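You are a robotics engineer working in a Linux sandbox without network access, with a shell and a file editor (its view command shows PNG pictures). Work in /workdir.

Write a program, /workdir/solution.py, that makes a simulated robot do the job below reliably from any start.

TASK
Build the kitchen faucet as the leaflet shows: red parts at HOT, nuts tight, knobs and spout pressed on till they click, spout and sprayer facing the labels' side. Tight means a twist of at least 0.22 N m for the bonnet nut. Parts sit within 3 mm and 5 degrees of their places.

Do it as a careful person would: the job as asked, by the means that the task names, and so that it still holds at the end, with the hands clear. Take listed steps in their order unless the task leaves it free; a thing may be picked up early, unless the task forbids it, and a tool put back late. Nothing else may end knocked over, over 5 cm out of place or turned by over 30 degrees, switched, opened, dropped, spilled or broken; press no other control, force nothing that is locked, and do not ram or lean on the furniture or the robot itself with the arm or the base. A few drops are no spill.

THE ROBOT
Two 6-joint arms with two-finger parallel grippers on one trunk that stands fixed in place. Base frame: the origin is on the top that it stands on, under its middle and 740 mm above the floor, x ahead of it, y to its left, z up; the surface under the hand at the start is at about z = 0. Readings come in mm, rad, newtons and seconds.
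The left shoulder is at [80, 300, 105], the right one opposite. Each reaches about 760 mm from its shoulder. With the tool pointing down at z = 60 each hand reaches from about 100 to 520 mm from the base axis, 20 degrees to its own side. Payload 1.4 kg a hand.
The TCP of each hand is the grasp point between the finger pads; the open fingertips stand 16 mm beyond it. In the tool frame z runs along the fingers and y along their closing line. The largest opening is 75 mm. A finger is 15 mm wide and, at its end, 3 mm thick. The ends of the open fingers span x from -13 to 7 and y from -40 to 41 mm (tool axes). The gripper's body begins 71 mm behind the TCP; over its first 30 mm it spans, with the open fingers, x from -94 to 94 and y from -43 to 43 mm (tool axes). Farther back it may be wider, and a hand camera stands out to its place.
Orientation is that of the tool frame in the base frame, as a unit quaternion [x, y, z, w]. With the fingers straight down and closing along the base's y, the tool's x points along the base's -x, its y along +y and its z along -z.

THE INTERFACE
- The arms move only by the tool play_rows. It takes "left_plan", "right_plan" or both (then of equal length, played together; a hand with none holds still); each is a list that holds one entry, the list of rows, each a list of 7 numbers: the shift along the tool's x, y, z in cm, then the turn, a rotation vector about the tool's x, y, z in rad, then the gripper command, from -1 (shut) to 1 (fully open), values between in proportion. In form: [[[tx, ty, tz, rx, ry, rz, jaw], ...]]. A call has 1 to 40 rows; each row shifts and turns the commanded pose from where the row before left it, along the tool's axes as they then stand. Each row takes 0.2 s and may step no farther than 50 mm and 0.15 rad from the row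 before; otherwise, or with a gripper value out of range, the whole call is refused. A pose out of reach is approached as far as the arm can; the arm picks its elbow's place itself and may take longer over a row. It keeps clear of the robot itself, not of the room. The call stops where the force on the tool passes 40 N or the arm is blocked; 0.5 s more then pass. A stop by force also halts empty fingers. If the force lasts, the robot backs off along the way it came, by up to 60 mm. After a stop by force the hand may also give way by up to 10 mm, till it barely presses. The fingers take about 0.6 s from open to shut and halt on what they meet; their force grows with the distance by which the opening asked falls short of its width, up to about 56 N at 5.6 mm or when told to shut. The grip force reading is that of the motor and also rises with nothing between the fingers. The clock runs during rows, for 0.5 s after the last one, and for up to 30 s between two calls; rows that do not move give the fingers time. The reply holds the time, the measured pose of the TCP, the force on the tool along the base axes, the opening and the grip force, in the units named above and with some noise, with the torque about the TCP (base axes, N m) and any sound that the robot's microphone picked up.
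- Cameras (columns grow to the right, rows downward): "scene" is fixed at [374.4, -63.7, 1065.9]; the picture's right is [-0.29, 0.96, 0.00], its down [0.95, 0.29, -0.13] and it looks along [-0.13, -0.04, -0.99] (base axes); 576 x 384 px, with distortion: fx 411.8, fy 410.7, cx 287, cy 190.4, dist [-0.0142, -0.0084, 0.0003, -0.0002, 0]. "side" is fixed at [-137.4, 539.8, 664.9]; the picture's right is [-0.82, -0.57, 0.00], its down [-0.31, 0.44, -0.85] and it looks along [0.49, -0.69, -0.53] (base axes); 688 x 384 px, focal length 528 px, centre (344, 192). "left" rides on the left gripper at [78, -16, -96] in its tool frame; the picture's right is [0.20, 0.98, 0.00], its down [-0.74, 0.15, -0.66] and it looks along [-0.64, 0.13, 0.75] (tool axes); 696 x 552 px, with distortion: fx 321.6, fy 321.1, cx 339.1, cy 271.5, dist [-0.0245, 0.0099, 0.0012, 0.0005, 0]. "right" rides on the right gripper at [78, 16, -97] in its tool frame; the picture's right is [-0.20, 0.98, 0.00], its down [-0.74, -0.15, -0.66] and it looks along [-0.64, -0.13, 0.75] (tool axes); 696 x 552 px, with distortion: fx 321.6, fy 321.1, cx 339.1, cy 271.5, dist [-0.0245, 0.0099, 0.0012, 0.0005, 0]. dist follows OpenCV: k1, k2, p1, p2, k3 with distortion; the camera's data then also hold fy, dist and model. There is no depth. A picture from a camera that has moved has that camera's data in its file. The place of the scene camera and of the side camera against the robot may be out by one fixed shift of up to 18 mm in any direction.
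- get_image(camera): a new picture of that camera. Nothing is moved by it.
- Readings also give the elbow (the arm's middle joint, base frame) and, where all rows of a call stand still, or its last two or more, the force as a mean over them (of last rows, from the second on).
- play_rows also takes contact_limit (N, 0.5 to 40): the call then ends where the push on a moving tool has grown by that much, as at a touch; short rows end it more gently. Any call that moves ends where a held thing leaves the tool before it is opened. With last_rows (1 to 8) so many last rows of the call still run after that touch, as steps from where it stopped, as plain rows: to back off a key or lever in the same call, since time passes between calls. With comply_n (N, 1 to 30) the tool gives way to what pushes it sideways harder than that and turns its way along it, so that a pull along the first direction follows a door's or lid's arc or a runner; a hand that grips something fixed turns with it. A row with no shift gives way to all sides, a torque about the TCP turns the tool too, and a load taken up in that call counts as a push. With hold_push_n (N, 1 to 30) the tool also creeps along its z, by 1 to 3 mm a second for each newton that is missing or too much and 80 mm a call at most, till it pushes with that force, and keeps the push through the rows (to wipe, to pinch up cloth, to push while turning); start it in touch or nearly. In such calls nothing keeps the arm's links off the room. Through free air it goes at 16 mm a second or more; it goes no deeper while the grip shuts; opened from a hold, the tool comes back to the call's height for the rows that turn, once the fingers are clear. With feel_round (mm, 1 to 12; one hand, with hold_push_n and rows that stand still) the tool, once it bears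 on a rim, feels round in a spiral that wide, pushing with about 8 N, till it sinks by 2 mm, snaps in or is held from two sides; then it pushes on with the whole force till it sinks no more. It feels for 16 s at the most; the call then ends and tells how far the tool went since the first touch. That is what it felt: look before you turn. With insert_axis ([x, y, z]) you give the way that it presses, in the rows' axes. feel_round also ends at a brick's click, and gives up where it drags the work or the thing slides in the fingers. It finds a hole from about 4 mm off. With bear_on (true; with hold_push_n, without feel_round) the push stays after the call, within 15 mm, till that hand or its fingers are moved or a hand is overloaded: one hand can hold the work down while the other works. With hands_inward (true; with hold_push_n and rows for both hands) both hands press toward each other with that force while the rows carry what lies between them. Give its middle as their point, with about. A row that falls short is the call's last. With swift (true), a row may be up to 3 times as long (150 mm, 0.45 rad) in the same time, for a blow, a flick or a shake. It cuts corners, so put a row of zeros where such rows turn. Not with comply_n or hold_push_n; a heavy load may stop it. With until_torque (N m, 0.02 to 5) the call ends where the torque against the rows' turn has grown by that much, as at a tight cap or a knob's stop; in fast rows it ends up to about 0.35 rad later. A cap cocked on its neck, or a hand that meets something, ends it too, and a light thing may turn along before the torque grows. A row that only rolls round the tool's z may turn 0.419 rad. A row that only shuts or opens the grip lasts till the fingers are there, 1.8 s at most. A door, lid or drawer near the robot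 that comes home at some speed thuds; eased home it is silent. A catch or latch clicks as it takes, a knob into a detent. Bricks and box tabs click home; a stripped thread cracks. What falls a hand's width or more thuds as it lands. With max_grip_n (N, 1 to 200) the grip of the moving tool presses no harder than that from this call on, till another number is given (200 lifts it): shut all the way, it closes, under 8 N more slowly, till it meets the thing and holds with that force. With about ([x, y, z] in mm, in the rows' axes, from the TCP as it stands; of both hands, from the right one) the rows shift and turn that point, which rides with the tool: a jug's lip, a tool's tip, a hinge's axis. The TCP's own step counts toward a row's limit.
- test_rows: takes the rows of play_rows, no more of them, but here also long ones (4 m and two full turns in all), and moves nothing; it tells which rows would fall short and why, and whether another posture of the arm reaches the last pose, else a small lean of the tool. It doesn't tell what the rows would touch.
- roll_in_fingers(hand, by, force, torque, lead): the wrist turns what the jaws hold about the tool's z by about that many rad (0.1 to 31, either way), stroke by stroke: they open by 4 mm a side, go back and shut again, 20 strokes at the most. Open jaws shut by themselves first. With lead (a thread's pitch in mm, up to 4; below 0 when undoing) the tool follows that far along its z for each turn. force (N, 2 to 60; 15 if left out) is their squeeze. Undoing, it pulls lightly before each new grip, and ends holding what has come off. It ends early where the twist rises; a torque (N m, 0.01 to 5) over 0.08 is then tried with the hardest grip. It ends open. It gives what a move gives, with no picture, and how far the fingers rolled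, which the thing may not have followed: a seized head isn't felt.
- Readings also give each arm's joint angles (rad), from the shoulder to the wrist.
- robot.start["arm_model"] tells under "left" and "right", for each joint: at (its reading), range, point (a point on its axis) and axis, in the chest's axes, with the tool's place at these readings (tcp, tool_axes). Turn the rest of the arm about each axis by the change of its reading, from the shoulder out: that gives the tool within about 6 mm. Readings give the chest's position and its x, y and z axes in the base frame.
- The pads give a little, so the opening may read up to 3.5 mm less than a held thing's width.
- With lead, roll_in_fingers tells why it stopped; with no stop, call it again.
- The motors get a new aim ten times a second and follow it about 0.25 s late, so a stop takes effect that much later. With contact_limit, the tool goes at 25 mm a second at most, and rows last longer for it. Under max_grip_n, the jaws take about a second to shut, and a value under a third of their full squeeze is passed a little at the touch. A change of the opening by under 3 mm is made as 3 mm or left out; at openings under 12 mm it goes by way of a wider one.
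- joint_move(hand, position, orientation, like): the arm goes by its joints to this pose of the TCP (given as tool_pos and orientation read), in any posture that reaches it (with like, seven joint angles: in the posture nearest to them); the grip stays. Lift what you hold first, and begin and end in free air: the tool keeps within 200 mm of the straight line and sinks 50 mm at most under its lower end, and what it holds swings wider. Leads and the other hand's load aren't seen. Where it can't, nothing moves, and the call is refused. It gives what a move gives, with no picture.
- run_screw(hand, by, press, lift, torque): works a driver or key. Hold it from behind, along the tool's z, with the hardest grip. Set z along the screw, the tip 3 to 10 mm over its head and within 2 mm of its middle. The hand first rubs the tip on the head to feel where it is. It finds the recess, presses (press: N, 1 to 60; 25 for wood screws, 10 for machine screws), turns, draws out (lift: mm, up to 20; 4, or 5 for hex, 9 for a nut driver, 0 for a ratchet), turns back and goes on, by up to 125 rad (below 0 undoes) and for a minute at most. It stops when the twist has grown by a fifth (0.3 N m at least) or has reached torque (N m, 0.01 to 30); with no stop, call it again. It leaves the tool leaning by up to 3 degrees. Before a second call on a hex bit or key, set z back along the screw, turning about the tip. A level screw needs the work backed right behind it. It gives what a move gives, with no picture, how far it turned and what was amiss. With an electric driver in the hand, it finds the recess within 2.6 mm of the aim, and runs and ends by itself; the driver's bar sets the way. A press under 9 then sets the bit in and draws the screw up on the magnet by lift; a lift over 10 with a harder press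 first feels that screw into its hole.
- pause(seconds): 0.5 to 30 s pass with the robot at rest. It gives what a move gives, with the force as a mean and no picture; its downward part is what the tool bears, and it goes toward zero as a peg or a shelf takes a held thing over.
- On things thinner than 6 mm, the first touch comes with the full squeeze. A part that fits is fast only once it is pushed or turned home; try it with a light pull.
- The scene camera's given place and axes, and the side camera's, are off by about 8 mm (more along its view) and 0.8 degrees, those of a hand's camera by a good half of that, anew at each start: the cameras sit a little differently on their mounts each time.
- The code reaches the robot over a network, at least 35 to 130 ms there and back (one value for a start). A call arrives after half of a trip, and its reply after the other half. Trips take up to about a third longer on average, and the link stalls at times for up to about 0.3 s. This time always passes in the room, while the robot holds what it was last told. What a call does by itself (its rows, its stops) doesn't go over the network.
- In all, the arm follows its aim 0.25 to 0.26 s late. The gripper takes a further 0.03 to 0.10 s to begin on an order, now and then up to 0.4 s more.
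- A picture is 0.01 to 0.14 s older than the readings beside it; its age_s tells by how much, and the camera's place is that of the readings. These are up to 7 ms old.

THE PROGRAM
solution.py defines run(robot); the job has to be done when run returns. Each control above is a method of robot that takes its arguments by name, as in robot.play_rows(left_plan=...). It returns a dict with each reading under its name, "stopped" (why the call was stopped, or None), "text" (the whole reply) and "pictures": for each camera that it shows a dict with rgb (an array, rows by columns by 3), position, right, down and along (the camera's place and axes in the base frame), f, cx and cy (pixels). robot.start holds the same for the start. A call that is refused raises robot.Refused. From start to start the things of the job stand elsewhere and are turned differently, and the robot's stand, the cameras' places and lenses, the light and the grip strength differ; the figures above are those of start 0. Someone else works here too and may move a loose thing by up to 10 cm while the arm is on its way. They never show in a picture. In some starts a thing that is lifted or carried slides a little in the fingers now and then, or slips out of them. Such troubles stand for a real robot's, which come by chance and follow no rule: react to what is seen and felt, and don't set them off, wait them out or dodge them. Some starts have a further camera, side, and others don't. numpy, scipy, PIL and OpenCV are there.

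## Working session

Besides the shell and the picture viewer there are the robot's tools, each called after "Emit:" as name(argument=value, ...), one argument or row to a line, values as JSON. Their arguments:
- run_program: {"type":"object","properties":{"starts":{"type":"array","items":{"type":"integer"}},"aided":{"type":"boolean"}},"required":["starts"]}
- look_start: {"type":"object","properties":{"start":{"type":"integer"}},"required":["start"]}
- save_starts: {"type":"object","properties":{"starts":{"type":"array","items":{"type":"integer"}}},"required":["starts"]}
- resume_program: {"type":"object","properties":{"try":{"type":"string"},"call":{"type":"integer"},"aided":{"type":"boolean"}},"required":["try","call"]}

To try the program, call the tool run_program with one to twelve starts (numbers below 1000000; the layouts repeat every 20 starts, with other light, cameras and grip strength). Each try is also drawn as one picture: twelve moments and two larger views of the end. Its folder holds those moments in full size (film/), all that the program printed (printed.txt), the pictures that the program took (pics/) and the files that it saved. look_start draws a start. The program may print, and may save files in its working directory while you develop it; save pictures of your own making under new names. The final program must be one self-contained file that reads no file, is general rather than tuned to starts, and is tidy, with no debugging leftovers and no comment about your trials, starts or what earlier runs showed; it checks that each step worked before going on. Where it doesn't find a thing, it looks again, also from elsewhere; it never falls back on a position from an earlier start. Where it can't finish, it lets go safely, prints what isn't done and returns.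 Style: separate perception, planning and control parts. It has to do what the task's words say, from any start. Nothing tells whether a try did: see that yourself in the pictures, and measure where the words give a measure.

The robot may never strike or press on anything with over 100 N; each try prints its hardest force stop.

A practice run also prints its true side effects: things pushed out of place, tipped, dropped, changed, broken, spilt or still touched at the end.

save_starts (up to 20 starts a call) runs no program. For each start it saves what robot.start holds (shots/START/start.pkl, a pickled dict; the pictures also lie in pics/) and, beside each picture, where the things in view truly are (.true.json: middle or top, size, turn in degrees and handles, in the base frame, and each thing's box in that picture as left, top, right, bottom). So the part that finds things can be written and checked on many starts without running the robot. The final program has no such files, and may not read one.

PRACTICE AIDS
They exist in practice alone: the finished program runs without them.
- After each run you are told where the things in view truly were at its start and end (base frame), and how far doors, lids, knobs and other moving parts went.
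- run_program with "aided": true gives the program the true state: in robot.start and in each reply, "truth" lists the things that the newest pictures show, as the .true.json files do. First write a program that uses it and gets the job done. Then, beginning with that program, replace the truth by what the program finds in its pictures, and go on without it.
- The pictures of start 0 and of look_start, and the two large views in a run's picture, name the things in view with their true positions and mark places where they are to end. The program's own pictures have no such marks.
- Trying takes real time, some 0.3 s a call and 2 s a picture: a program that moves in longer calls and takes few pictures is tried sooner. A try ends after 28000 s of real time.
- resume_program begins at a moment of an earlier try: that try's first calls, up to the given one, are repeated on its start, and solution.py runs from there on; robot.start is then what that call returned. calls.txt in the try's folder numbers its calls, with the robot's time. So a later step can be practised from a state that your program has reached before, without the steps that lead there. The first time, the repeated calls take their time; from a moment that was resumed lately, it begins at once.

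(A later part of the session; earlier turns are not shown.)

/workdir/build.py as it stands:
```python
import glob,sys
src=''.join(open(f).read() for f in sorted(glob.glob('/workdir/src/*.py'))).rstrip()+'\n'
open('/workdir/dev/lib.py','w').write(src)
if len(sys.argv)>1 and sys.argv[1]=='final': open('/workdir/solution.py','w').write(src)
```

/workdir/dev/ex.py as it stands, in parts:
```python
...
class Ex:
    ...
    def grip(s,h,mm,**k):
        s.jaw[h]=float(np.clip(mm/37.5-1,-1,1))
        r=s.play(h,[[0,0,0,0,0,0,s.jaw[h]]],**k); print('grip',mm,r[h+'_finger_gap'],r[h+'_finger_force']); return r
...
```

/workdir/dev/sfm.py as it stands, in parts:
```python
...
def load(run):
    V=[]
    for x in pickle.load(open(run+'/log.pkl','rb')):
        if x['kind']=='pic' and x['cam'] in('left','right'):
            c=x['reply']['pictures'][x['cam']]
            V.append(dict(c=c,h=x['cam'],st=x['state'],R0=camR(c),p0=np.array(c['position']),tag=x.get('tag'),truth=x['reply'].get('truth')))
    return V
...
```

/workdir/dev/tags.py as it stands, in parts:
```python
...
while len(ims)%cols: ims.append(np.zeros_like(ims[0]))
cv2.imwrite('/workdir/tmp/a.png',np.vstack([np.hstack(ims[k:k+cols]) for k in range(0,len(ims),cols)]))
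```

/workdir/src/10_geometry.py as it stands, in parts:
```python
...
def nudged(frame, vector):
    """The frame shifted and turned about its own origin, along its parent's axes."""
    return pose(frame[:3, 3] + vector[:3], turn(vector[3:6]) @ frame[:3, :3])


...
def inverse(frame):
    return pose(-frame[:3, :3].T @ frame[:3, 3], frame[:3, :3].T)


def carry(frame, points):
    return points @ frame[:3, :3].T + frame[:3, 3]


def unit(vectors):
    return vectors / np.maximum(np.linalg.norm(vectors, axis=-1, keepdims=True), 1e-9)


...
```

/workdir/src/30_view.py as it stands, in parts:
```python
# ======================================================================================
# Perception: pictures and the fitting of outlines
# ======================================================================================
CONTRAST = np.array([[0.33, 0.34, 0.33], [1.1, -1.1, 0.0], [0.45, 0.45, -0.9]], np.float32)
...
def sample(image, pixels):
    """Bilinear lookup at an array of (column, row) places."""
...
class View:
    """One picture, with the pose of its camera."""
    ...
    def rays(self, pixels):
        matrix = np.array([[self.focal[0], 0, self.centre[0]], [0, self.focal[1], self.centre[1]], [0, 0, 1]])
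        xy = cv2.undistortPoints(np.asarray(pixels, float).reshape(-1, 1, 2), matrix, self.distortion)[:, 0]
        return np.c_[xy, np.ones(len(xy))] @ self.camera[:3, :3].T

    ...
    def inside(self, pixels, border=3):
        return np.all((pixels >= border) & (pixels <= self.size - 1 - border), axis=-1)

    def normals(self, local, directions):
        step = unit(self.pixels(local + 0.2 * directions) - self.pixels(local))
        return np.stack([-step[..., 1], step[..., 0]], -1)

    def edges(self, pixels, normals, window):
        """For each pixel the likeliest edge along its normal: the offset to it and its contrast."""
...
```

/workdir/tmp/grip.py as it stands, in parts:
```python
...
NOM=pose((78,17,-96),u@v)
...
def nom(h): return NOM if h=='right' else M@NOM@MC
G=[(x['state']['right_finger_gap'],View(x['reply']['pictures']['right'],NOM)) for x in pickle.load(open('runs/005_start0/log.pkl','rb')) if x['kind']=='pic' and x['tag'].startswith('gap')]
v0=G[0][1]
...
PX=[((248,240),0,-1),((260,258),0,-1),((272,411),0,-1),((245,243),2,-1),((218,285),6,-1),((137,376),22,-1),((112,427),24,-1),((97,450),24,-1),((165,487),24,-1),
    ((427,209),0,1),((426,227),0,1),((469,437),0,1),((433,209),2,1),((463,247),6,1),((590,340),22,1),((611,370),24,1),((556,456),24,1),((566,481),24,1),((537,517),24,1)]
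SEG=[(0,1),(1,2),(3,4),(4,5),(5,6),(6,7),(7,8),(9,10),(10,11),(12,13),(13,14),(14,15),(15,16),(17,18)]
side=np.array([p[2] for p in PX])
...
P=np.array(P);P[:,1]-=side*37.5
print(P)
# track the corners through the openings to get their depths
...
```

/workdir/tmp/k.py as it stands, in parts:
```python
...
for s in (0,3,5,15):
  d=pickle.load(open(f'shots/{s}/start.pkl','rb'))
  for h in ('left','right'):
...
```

Emit:
save_starts(
  starts=[20,21,22,23,24,25,26,27,28,29,30,31,32,33,34,35,36,37,38,39],
)

```text
shots/20: start.pkl, pics/000_scene.true.json, pics/000_right.true.json, pics/000_left.true.json, pics/000_side.true.json
shots/21: start.pkl, pics/000_scene.true.json, pics/000_right.true.json, pics/000_left.true.json, pics/000_side.true.json
shots/22: start.pkl, pics/000_scene.true.json, pics/000_right.true.json, pics/000_left.true.json, pics/000_side.true.json
shots/23: start.pkl, pics/000_scene.true.json, pics/000_right.true.json, pics/000_left.true.json, pics/000_side.true.json
shots/24: start.pkl, pics/000_scene.true.json, pics/000_right.true.json, pics/000_left.true.json, pics/000_side.true.json
shots/25: start.pkl, pics/000_scene.true.json, pics/000_right.true.json, pics/000_left.true.json, pics/000_side.true.json
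shots/26: start.pkl, pics/000_scene.true.json, pics/000_right.true.json, pics/000_left.true.json, pics/000_side.true.json
shots/27: start.pkl, pics/000_scene.true.json, pics/000_right.true.json, pics/000_left.true.json, pics/000_side.true.json
shots/28: start.pkl, pics/000_scene.true.json, pics/000_right.true.json, pics/000_left.true.json, pics/000_side.true.json
shots/29: start.pkl, pics/000_scene.true.json, pics/000_right.true.json, pics/000_left.true.json, pics/000_side.true.json
shots/30: start.pkl, pics/000_scene.true.json, pics/000_right.true.json, pics/000_left.true.json, pics/000_side.true.json
shots/31: start.pkl, pics/000_scene.true.json, pics/000_right.true.json, pics/000_left.true.json, pics/000_side.true.json
shots/32: start.pkl, pics/000_scene.true.json, pics/000_right.true.json, pics/000_left.true.json, pics/000_side.true.json
shots/33: start.pkl, pics/000_scene.true.json, pics/000_right.true.json, pics/000_left.true.json, pics/000_side.true.json
shots/34: start.pkl, pics/000_scene.true.json, pics/000_right.true.json, pics/000_left.true.json, pics/000_side.true.json
shots/35: start.pkl, pics/000_scene.true.json, pics/000_right.true.json, pics/000_left.true.json, pics/000_side.true.json
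shots/36: start.pkl, pics/000_scene.true.json, pics/000_right.true.json, pics/000_left.true.json, pics/000_side.true.json
shots/37: start.pkl, pics/000_scene.true.json, pics/000_right.true.json, pics/000_left.true.json, pics/000_side.true.json
shots/38: start.pkl, pics/000_scene.true.json, pics/000_right.true.json, pics/000_left.true.json, pics/000_side.true.json
shots/39: start.pkl, pics/000_scene.true.json, pics/000_right.true.json, pics/000_left.true.json, pics/000_side.true.json
```

Emit:
save_starts(
  starts=[40,41,42,43,44,45,46,47,48,49,50,51,52,53,54,55,56,57,58,59],
)

```text
shots/40: start.pkl, pics/000_scene.true.json, pics/000_right.true.json, pics/000_left.true.json, pics/000_side.true.json
shots/41: start.pkl, pics/000_scene.true.json, pics/000_right.true.json, pics/000_left.true.json, pics/000_side.true.json
shots/42: start.pkl, pics/000_scene.true.json, pics/000_right.true.json, pics/000_left.true.json, pics/000_side.true.json
shots/43: start.pkl, pics/000_scene.true.json, pics/000_right.true.json, pics/000_left.true.json, pics/000_side.true.json
shots/44: start.pkl, pics/000_scene.true.json, pics/000_right.true.json, pics/000_left.true.json, pics/000_side.true.json
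shots/45: start.pkl, pics/000_scene.true.json, pics/000_right.true.json, pics/000_left.true.json, pics/000_side.true.json
shots/46: start.pkl, pics/000_scene.true.json, pics/000_right.true.json, pics/000_left.true.json, pics/000_side.true.json
shots/47: start.pkl, pics/000_scene.true.json, pics/000_right.true.json, pics/000_left.true.json, pics/000_side.true.json
shots/48: start.pkl, pics/000_scene.true.json, pics/000_right.true.json, pics/000_left.true.json, pics/000_side.true.json
shots/49: start.pkl, pics/000_scene.true.json, pics/000_right.true.json, pics/000_left.true.json, pics/000_side.true.json
shots/50: start.pkl, pics/000_scene.true.json, pics/000_right.true.json, pics/000_left.true.json, pics/000_side.true.json
shots/51: start.pkl, pics/000_scene.true.json, pics/000_right.true.json, pics/000_left.true.json, pics/000_side.true.json
shots/52: start.pkl, pics/000_scene.true.json, pics/000_right.true.json, pics/000_left.true.json, pics/000_side.true.json
shots/53: start.pkl, pics/000_scene.true.json, pics/000_right.true.json, pics/000_left.true.json, pics/000_side.true.json
shots/54: start.pkl, pics/000_scene.true.json, pics/000_right.true.json, pics/000_left.true.json, pics/000_side.true.json
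shots/55: start.pkl, pics/000_scene.true.json, pics/000_right.true.json, pics/000_left.true.json, pics/000_side.true.json
shots/56: start.pkl, pics/000_scene.true.json, pics/000_right.true.json, pics/000_left.true.json, pics/000_side.true.json
shots/57: start.pkl, pics/000_scene.true.json, pics/000_right.true.json, pics/000_left.true.json, pics/000_side.true.json
shots/58: start.pkl, pics/000_scene.true.json, pics/000_right.true.json, pics/000_left.true.json, pics/000_side.true.json
shots/59: start.pkl, pics/000_scene.true.json, pics/000_right.true.json, pics/000_left.true.json, pics/000_side.true.json
```

```bash
cd /workdir; cat >> src/30_view.py <<'EOF'
    def contrast(self, pixels, normals, reach):
        """How strongly the picture changes across each pixel's normal, from 0 to 1."""
        a = sample(self.rgb, pixels + reach * normals) @ CONTRAST.T
        b = sample(self.rgb, pixels - reach * normals) @ CONTRAST.T
        change = np.linalg.norm(a - b, axis=-1) / (0.5 * (a[..., 0] + b[..., 0]) + 15)
        return change / (change + 0.15) * self.inside(pixels)


class Outline:
    """Points on the edges that a model shows in a view, and how they move with some unknowns."""

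    def __init__(self, view, points, directions, to_camera):
        self.view, self.points, self.directions, self.to_camera = view, points, directions, to_camera
        self.weights = np.zeros(len(points))

    def pixels(self, unknowns):
        return self.view.pixels(carry(self.to_camera(unknowns), self.points))

    def match(self, unknowns, window):
        frame = self.to_camera(unknowns)
        local = carry(frame, self.points)
        pixels = self.view.pixels(local)
        self.normals = self.view.normals(local, self.directions @ frame[:3, :3].T)
        offset, contrast = self.view.edges(pixels, self.normals, window)
        self.found = pixels + offset[:, None] * self.normals
        self.weights = contrast ** 2 / (contrast ** 2 + 0.04 ** 2) * self.view.inside(pixels)

    def misses(self, unknowns):
        return np.sum((self.pixels(unknowns) - self.found) * self.normals, axis=1)

    def support(self, unknowns):
        """The share of the points that have an edge right where they show."""
        shown = self.view.inside(self.pixels(unknowns))
        return np.sum(self.weights * (np.abs(self.misses(unknowns)) < 1.0)) / max(shown.sum(), 1)


def align(outlines, covariance, windows, start=None, noise=1.5):
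    """Fits the unknowns, whose prior is centred on zero, to the edges; gives them and what the edges told."""
    size = len(covariance)
    prior, steps = np.linalg.inv(covariance), 1e-3 * np.sqrt(np.diag(covariance))
    unknowns = np.zeros(size) if start is None else np.array(start, float)
    told = np.zeros((size, size))
    outlines = [o for o in outlines if len(o.points)]

    def misses(x):
        return np.concatenate([o.misses(x) for o in outlines])

    for window in windows if outlines else ():
        for outline in outlines:
            outline.match(unknowns, window)
        trust = np.concatenate([o.weights for o in outlines])
        at, miss_there = unknowns.copy(), misses(unknowns)
        slopes = np.stack([(misses(at + np.eye(size)[k] * steps[k]) - miss_there) / steps[k]
                           for k in range(size)], 1)
        for scale in np.maximum(window * np.array([0.6, 0.4, 0.3, 0.2, 0.2]), 0.5):
            miss = miss_there + slopes @ (unknowns - at)
            weights = trust / (1 + (miss / scale) ** 2) ** 2 / noise ** 2
            told = slopes.T @ (slopes * weights[:, None])
            unknowns = unknowns - np.linalg.solve(told + prior, slopes.T @ (weights * miss) + prior @ unknowns)
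    return unknowns, told

EOF
python3 build.py
cat > tmp/grip2.py <<'EOF'
exec(open('tmp/grip.py').read().split('# track')[0])
P=np.array([[7,0,16],[-5,0,20],[-48,0,-31],[7,-2,16],[6.4,-6.7,-8.7],[4.7,-24,-44],[3.3,-25,-58],[3,-25.5,-64],[-28,-25.5,-64],
 [7,0,17],[-3,0,18],[-50,0,-48],[6.5,3,17],[5.6,7.5,-8.2],[5.9,25,-50],[4.9,25.5,-57.4],[-48,26,-56.5],[-50,26,-63],[-95,26,-63]],float)
for k,(px,dy,s) in enumerate(PX):
    r=v0.rays(np.array([px]))[0];X=P[k]+[0,s*37.5,0];P[k]=NOM[:3,3]+r*((X-NOM[:3,3])@r/(r@r))-[0,s*37.5,0]
S0=np.array([[P[a],P[b]] for a,b in SEG]);ss=np.array([side[a] for a,b in SEG])
# fixed rail edges
def at(px,d): return NOM[:3,3]+v0.rays(np.array([px]))[0]*d
S0=np.r_[S0,[[at((350,447),92),at((462,437.5),90)]],[[at((272,411),84),at((308,409),84)]]];ss=np.r_[ss,0,-1]
NP=[10 if np.linalg.norm(a-b)>18 else 4 for a,b in S0]
def pts(S,gap,h):
    out=[];d=[]
    for (a,b),s,n in zip(S,ss,NP):
        t=np.linspace(0.15,0.85,n)[:,None];out.append(a+t*(b-a)+[0,s*gap/2,0]);d.append(np.tile(unit(b-a),(n,1)))
    m=[1,1,1] if h=='right' else [1,-1,1]
    return np.vstack(out)*m,np.vstack(d)*m
items=[(0,'right',g,v) for g,v in G[:5]]
k=1
for s in range(60):
    d=pickle.load(open(f'shots/{s}/start.pkl','rb'))
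    for h in ('right','left'):
        if s==0 and h=='right': continue
        items.append((k,h,d[h+'_finger_gap'],View(d['pictures'][h],nom(h))));k+=1
X=np.zeros((k,6));cov=np.diag([3,3,3,.006,.006,.006])**2
S=S0.copy()
for it in range(4):
    O=[];sup=[]
    for i,h,g,v in items:
        p,d=pts(S,g,h);o=Outline(v,p,d,lambda x,h=h:inverse(nudged(nom(h),x)))
        if i>0 and it<2:
            gr=np.stack(np.meshgrid(*[np.arange(-8,8.1,1)]*3),-1).reshape(-1,3)
            loc=(p[None]-gr[:,None]-nom(h)[:3,3])@nom(h)[:3,:3];n=v.normals(carry(inverse(nom(h)),p),d@nom(h)[:3,:3])
            X[i]=np.r_[gr[v.contrast(v.pixels(loc),n,2.5).mean(1).argmax()],0,0,0]
        if i>0: X[i],_=align([o],cov,(4,3,2),X[i])
        else: o.match(X[0],4 if it<2 else 2)
        if i==0 and g<70:
            sg=np.repeat(np.arange(len(S)),NP);o.weights[np.isin(sg,[6,13,14,15])|((g<35)&np.isin(sg,[1,8]))]=0
        O.append(o);sup.append(o.support(X[i]))
    sup=np.array(sup);print('support',np.percentile(sup,[0,10,50,90]))
    use=[j for j in range(len(items)) if sup[j]>0.6 or items[j][0]==0]
    nS=S.size
    def res(z):
        S=z[:nS].reshape(-1,2,3);Xs=z[nS:].reshape(-1,6);r=[]
        for j in use:
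            i,h,g,v=items[j];o=O[j];o.points=pts(S,g,h)[0];r.append(o.misses(Xs[i])*np.sqrt(o.weights)*(3 if i==0 else 1))
        return np.r_[np.concatenate(r),0.3*(Xs/np.sqrt(np.diag(cov))).ravel(),0.3*(S-S0).ravel()/8]
    z=np.r_[S.ravel(),X.ravel()];N=sum(NP)
    for gn in range(4):
        r=res(z);J=np.zeros((len(r),len(z)))
        for c in range(nS):
            z2=z.copy();z2[c]+=1e-3;J[:,c]=(res(z2)-r)/1e-3
        own=np.r_[np.repeat([items[j][0] for j in use],N),np.repeat(np.arange(k),6)]
        for c in range(6):
            z2=z.copy();z2[nS+c::6]+=1e-5;dd=(res(z2)-r)/1e-5;J[np.arange(len(own)),nS+own*6+c]=dd[:len(own)]
        w=np.ones(len(r));w[:N*len(use)]=1/(1+(r[:N*len(use)]/0.5)**2)
        z=z-np.linalg.solve(J.T@(J*w[:,None]),J.T@(w*r))
    S=z[:nS].reshape(-1,2,3);X=z[nS:].reshape(-1,6);ok=sorted({items[j][0] for j in use})
    print(len(use),'med',np.median(abs(r[:N*len(use)])),'std',X[ok,:3].std(0),np.degrees(X[ok,3:].std(0)),'start0',X[0,:3],np.degrees(X[0,3:]),X[1,:3])
for a,s in zip(S,ss): print(s,a.round(1).tolist())
pickle.dump((S,ss,X),open('tmp/grip.pkl','wb'))
EOF
time python3 tmp/grip2.py | tail -25
```

```text
 [-88.64  24.   -65.14]]
support [0.23 0.53 0.66 0.73]
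88 med 0.14862442931180148 std [3.79 2.6  3.76] [0.24 0.24 0.32] start0 [-0.74  0.49 -2.07] [0.15 0.   0.13] [ 3.63 -2.19 -5.16]
support [0.32 0.46 0.63 0.7 ]
86 med 0.175477606211167 std [3.84 2.88 4.15] [0.21 0.23 0.2 ] start0 [-1.02  0.71 -2.8 ] [ 0.14 -0.01  0.17] [ 3.45 -1.29 -5.99]
support [0.16 0.25 0.67 0.73]
86 med 0.16261819049315523 std [3.85 2.89 4.06] [0.23 0.23 0.24] start0 [-0.97  0.47 -2.74] [ 0.12 -0.02  0.07] [ 3.45 -1.3  -6.07]
support [0.15 0.27 0.7  0.78]
86 med 0.13922990317283923 std [3.83 2.89 4.05] [0.27 0.26 0.23] start0 [-1.05  0.4  -2.86] [ 0.15 -0.02  0.05] [ 3.26 -0.91 -6.07]
-1 [[3.9, -0.3, 19.4], [-5.6, -0.0, 16.8]]
-1 [[3.4, 1.0, 28.0], [-44.2, -1.5, -23.7]]
-1 [[22.3, 7.1, 29.4], [18.0, 5.2, 25.2]]
-1 [[4.6, -5.9, -7.0], [4.7, -20.0, -41.1]]
-1 [[3.5, -23.8, -40.1], [3.1, -24.2, -55.7]]
-1 [[4.6, -21.6, -65.4], [4.6, -22.6, -64.8]]
-1 [[-11.0, -27.5, -66.8], [-29.1, -27.3, -66.8]]
1 [[12.9, -5.5, 2.7], [-4.9, 4.1, 16.1]]
1 [[0.5, -0.7, 22.8], [-61.6, 3.1, -43.4]]
1 [[4.2, 3.4, 15.8], [4.3, 7.9, -9.8]]
1 [[4.4, 8.3, -11.4], [4.5, 25.9, -53.5]]
1 [[4.9, 25.1, -49.4], [5.9, 24.8, -46.1]]
1 [[24.4, 25.6, -60.6], [-31.2, 25.4, -60.6]]
1 [[-40.3, 26.1, -67.4], [-99.4, 26.1, -67.2]]
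0 [[-5.3, 22.4, -68.0], [-27.8, 58.1, -59.9]]
-1 [[4.4, -18.5, -62.2], [4.8, -13.7, -62.4]]
real	1m25.500s
user	1m24.009s
sys	0m4.070s
```

```bash
cd /workdir; cat > tmp/grip2.py <<'EOF'
exec(open('tmp/grip.py').read().split('# track')[0].replace('print(P)',''))
# shape: leading face x0; tip z; far tip x,z; trailing-edge slope; knee y,z; shoulder y,z; plate top z
names='x0 zt xf zf xb yk zk ysA zsA ysB zsB yo zp zr xr yt'.split()
s0=np.array([4.6,15.5,-5.5,16.5,-50,7,-11,24,-46,25,-53,25.5,-60.5,-64,-10,3.0])
def shape(s):
    x0,zt,xf,zf,xb,yk,zk,ysA,zsA,ysB,zsB,yo,zp,zr,xr,yt=s
    S=[];ss=[]
    for sg,ys,zs in((-1,ysA,zsA),(1,ysB,zsB)):
        S+=[[(x0,0,zt),(xf,0,zf)],[(xf,0,zf),(xf+(xb-xf)*0.9,0,zf+(-34-zf)*0.9)],[(x0,sg*yt,zt),(x0,sg*yk,zk)],[(x0,sg*yk,zk),(x0,sg*ys,zs)]];ss+=[sg]*4
    S+=[[(x0,-ysA,zsA),(x0,-yo,zp-5)],[(x0,yo,zp),(-45,yo,zp)],[(xr,-3,zr),(xr,26,zr)],[(x0,18,zp),(x0,26,zp)]];ss+=[-1,1,0,-1]
    return np.array(S,float),np.array(ss)
S0,ss=shape(s0)
NP=[12 if np.linalg.norm(a-b)>30 else 8 if np.linalg.norm(a-b)>15 else 4 for a,b in S0]
def pts(S,gap,h):
    out=[];d=[]
    for (a,b),s,n in zip(S,ss,NP):
        t=np.linspace(0.15,0.85,n)[:,None];out.append(a+t*(b-a)+[0,s*gap/2,0]);d.append(np.tile(unit(b-a),(n,1)))
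    m=[1,1,1] if h=='right' else [1,-1,1]
    return np.vstack(out)*m,np.vstack(d)*m
items=[(0,'right',g,v) for g,v in G[:4]]
k=1
for s in range(60):
    d=pickle.load(open(f'shots/{s}/start.pkl','rb'))
    for h in ('right','left'):
        if s==0 and h=='right': continue
        items.append((k,h,d[h+'_finger_gap'],View(d['pictures'][h],nom(h))));k+=1
X=np.zeros((k,6));cov=np.diag([3,3,3,.005,.005,.005])**2;X[0,:3]=[-1,.4,-2.9]
s=s0.copy()
gr=np.stack(np.meshgrid(*[np.arange(-10.5,10.6,1.5)]*3),-1).reshape(-1,3)
for it in range(4):
    O=[];sup=[];S=shape(s)[0]
    for i,h,g,v in items:
        p,d=pts(S,g,h);o=Outline(v,p,d,lambda x,h=h:inverse(nudged(nom(h),x)))
        if i>0 and it<3:
            loc=(p[None]-gr[:,None]-nom(h)[:3,3])@nom(h)[:3,:3];n=v.normals(carry(inverse(nom(h)),p),d@nom(h)[:3,:3])
            X[i]=np.r_[gr[v.contrast(v.pixels(loc),n,3.5).mean(1).argmax()],0,0,0]
        if i>0: X[i],_=align([o],cov,(5,3,2),X[i])
        else: o.match(X[0],6 if it<2 else 2)
        if i==0 and g<70:
            sg=np.repeat(np.arange(len(S)),NP);o.weights[np.isin(sg,[10,11])|((g<35)&np.isin(sg,[1,5]))]=0
        O.append(o);sup.append(o.support(X[i]))
    sup=np.array(sup);print('support',np.percentile(sup,[0,10,50,90]))
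    use=[j for j in range(len(items)) if sup[j]>0.85*np.median(sup) or items[j][0]==0]
    nS=len(s)
    def res(z):
        S=shape(z[:nS])[0];Xs=z[nS:].reshape(-1,6);r=[];c={}
        for j in use:
            i,h,g,v=items[j];o=O[j]
            if (g,h) not in c: c[g,h]=pts(S,g,h)[0]
            o.points=c[g,h];r.append(o.misses(Xs[i])*np.sqrt(o.weights))
        return np.r_[np.concatenate(r),0.3*(Xs/np.sqrt(np.diag(cov))).ravel(),0.3*(z[:nS]-s0)/3]
    z=np.r_[s,X.ravel()];N=sum(NP)
    for gn in range(5):
        r=res(z);J=np.zeros((len(r),len(z)))
        for c in range(nS):
            z2=z.copy();z2[c]+=1e-3;J[:,c]=(res(z2)-r)/1e-3
        own=np.r_[np.repeat([items[j][0] for j in use],N),np.repeat(np.arange(k),6)]
        for c in range(6):
            z2=z.copy();z2[nS+c::6]+=1e-5;dd=(res(z2)-r)/1e-5;J[np.arange(len(own)),nS+own*6+c]=dd[:len(own)]
        w=np.ones(len(r));w[:N*len(use)]=1/(1+(r[:N*len(use)]/(2 if it==0 else 0.5))**2);w[:N*4]*=9
        z=z-np.linalg.solve(J.T@(J*w[:,None]),J.T@(w*r))
    s=z[:nS];X=z[nS:].reshape(-1,6);ok=sorted({items[j][0] for j in use})
    print(len(use),'med',np.median(abs(r[:N*len(use)])),'std',X[ok,:3].std(0),np.degrees(X[ok,3:].std(0)),'start0',X[0,:3],np.degrees(X[0,3:]),X[1,:3])
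print(dict(zip(names,s.round(2).tolist())))
R=r[:N*len(use)].reshape(-1,N);print([round(float(np.median(abs(a))),2) for a in np.split(R,np.cumsum(NP)[:-1],1)])
print(np.sort(np.linalg.norm(X[:,:3],axis=1))[::8])
pickle.dump((shape(s),X),open('tmp/grip.pkl','wb'))
ims=[]
for j in list(np.argsort(sup)[:3])+[4]:
    i,h,g,v=items[j];im=np.clip(v.rgb[...,::-1]*1.6,0,255).astype('u1').copy()
    for u in O[j].pixels(X[i]): cv2.circle(im,tuple(np.round(u).astype(int)),1,(0,0,255),-1)
    ims.append(im[170:])
cv2.imwrite('tmp/a.png',np.vstack([np.hstack(ims[:2]),np.hstack(ims[2:])]))
EOF
time python3 tmp/grip2.py | tail -25
```

```text
support [0.17 0.44 0.6  0.68]
91 med 0.19139964943145465 std [3.78 2.7  4.43] [0.31 0.24 0.53] start0 [ 0.24 -0.01 -2.51] [-0.01 -0.74  0.25] [ 3.69 -0.97 -6.7 ]
support [0.41 0.5  0.75 0.81]
93 med 0.12677988689435804 std [3.85 2.91 4.03] [0.27 0.22 0.32] start0 [ 0.45 -0.15 -3.5 ] [ 0.01 -0.41  0.12] [ 4.59 -0.97 -6.87]
support [0.29 0.52 0.77 0.82]
88 med 0.12198123980235581 std [3.96 2.66 4.33] [0.28 0.22 0.31] start0 [ 0.36 -0.08 -3.47] [ 0.03 -0.36  0.13] [ 4.61 -0.89 -6.76]
support [0.12 0.27 0.77 0.82]
88 med 0.12720386201900138 std [3.96 2.67 4.27] [0.27 0.22 0.31] start0 [ 0.33 -0.1  -3.48] [ 0.03 -0.36  0.12] [ 4.58 -0.89 -6.76]
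{'x0': 6.02, 'zt': 15.64, 'xf': -7.77, 'zf': 15.02, 'xb': -42.62, 'yk': 7.31, 'zk': -12.26, 'ysA': 22.17, 'zsA': -46.72, 'ysB': 25.18, 'zsB': -55.2, 'yo': 24.93, 'zp': -61.82, 'zr': -65.21, 'xr': -7.97, 'yt': 2.31}
[0.16, 0.19, 0.07, 0.11, 0.13, 0.38, 0.09, 0.08, 0.36, 0.07, 0.15, 0.27]
[0.   0.   0.   0.   0.   1.95 3.22 3.77 4.5  5.42 6.25 6.72 7.12 8.07 9.84]
real	0m24.885s
user	0m27.795s
sys	0m2.255s
```

View /workdir/tmp/a.png

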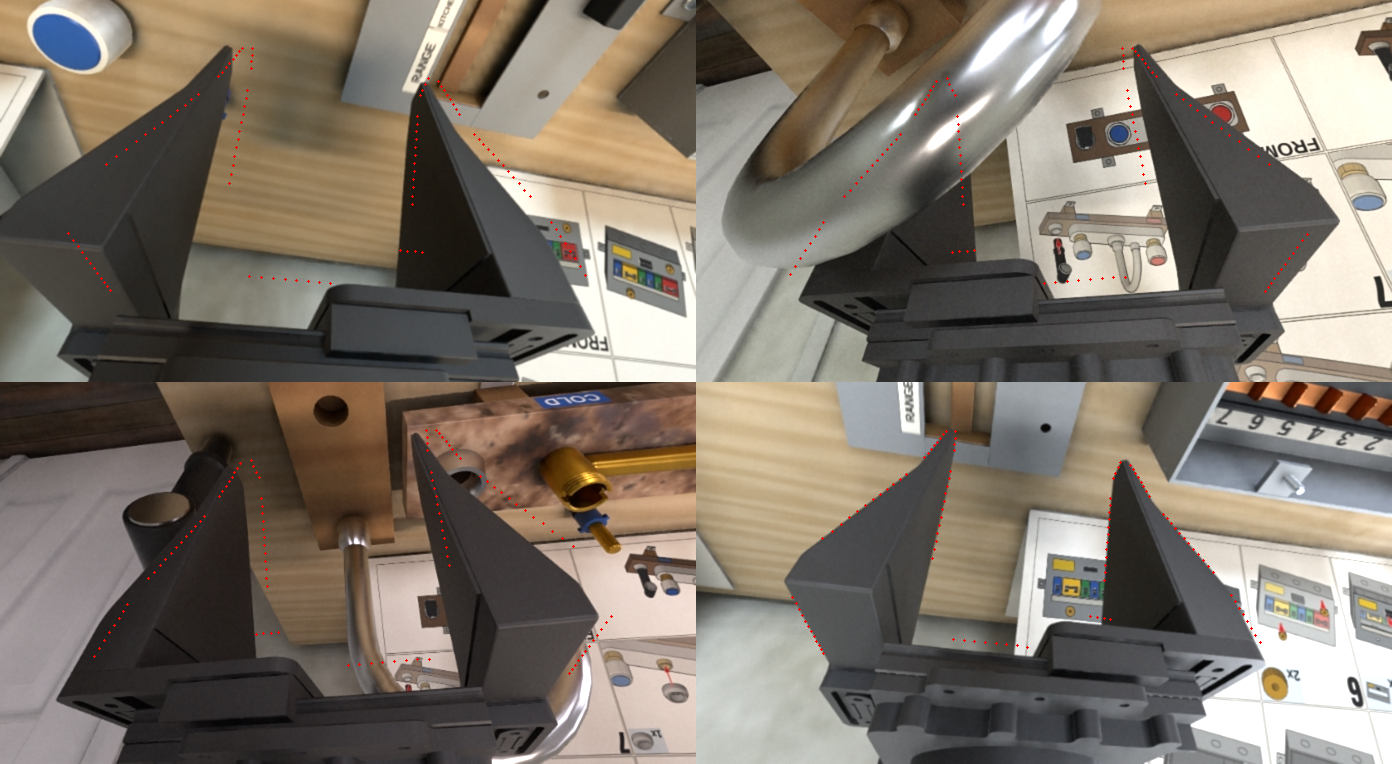

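```bash
cd /workdir; python3 - <<'EOF'
s=open('tmp/grip2.py').read()
s=s.replace("s0=np.array([4.6,15.5,-5.5,16.5,-50,7,-11,24,-46,25,-53,25.5,-60.5,-64,-10,3.0])","""s0=np.array([6,15.6,-7.5,15,-43,7.3,-12.2,22.2,-46.7,25,-55,25,-61.8,-64,-10,2.3,-62])
def back(px,x):
    r=v0.rays(np.array([px]))[0];e=NOM[:3,3]+[.3,-.1,-3.5];return e+r*((x-e[0])/r[0])
s0[13]=back((400,442.5),-10)[2];s0[16]=back((290,410),6)[2];print(s0)""")
s=s.replace("xr,yt=s","xr,yt,zq=s").replace("xr yt'","xr yt zq'").replace("[(x0,18,zp),(x0,26,zp)]","[(x0,11,zq),(x0,22,zq)]").replace("[(xr,-3,zr),(xr,26,zr)]","[(xr,2,zr),(xr,30,zr)]")
s=s.replace("np.arange(-10.5,10.6,1.5)","np.arange(-16.5,16.6,1.5)").replace("if i>0 and it<3:","if i>0:").replace("cov=np.diag([3,3,3,","cov=np.diag([4,4,4,").replace("0.85*np.median","0.7*np.median")
s=s.replace("n=v.normals(carry(inverse(nom(h)),p),d@nom(h)[:3,:3])","n=v.normals(carry(inverse(nom(h)),p),d@nom(h)[:3,:3])[None]")
open('tmp/grip2.py','w').write(s)
EOF
time python3 tmp/grip2.py | tail -25
```

```text
[  6.    15.6   -7.5   15.   -43.     7.3  -12.2   22.2  -46.7   25.   -55.    25.   -61.8  -66.36 -10.     2.3  -62.91]
support [0.05 0.59 0.77 0.81]
121 med 0.203437784131935 std [3.93 2.95 4.47] [0.24 0.21 0.54] start0 [ 1.64 -0.25 -0.45] [-0.07 -0.57  0.15] [ 5.97 -1.36 -3.48]
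support [0.48 0.62 0.76 0.82]
121 med 0.17517159170967256 std [3.9  2.99 4.36] [0.29 0.24 0.39] start0 [ 0.09 -0.88 -2.54] [-0.26 -0.41 -0.02] [ 4.29 -0.64 -5.8 ]
support [0.52 0.64 0.8  0.89]
120 med 0.1766020999673962 std [3.93 2.99 4.4 ] [0.29 0.25 0.38] start0 [ 0.15 -0.8  -2.62] [-0.24 -0.39 -0.01] [ 4.43 -0.71 -5.89]
support [0.46 0.68 0.83 0.91]
119 med 0.1661718483472333 std [3.94 2.95 4.35] [0.29 0.28 0.36] start0 [ 0.32 -0.41 -3.07] [-0.15 -0.31  0.14] [ 4.64 -0.44 -6.37]
{'x0': 6.24, 'zt': 16.24, 'xf': -7.92, 'zf': 15.33, 'xb': -42.34, 'yk': 7.22, 'zk': -11.86, 'ysA': 22.94, 'zsA': -47.57, 'ysB': 20.4, 'zsB': -43.93, 'yo': 23.32, 'zp': -62.71, 'zr': -69.16, 'xr': -2.82, 'yt': 2.2, 'zq': -63.04}
[0.22, 0.18, 0.12, 0.17, 0.19, 0.36, 0.11, 0.14, 0.2, 0.1, 0.28, 0.18]
[ 0.    1.74  2.75  3.19  3.88  4.33  4.93  5.69  6.14  6.6   6.91  7.53  8.15  9.53 10.96]
real	1m28.363s
user	1m32.502s
sys	0m5.767s
```

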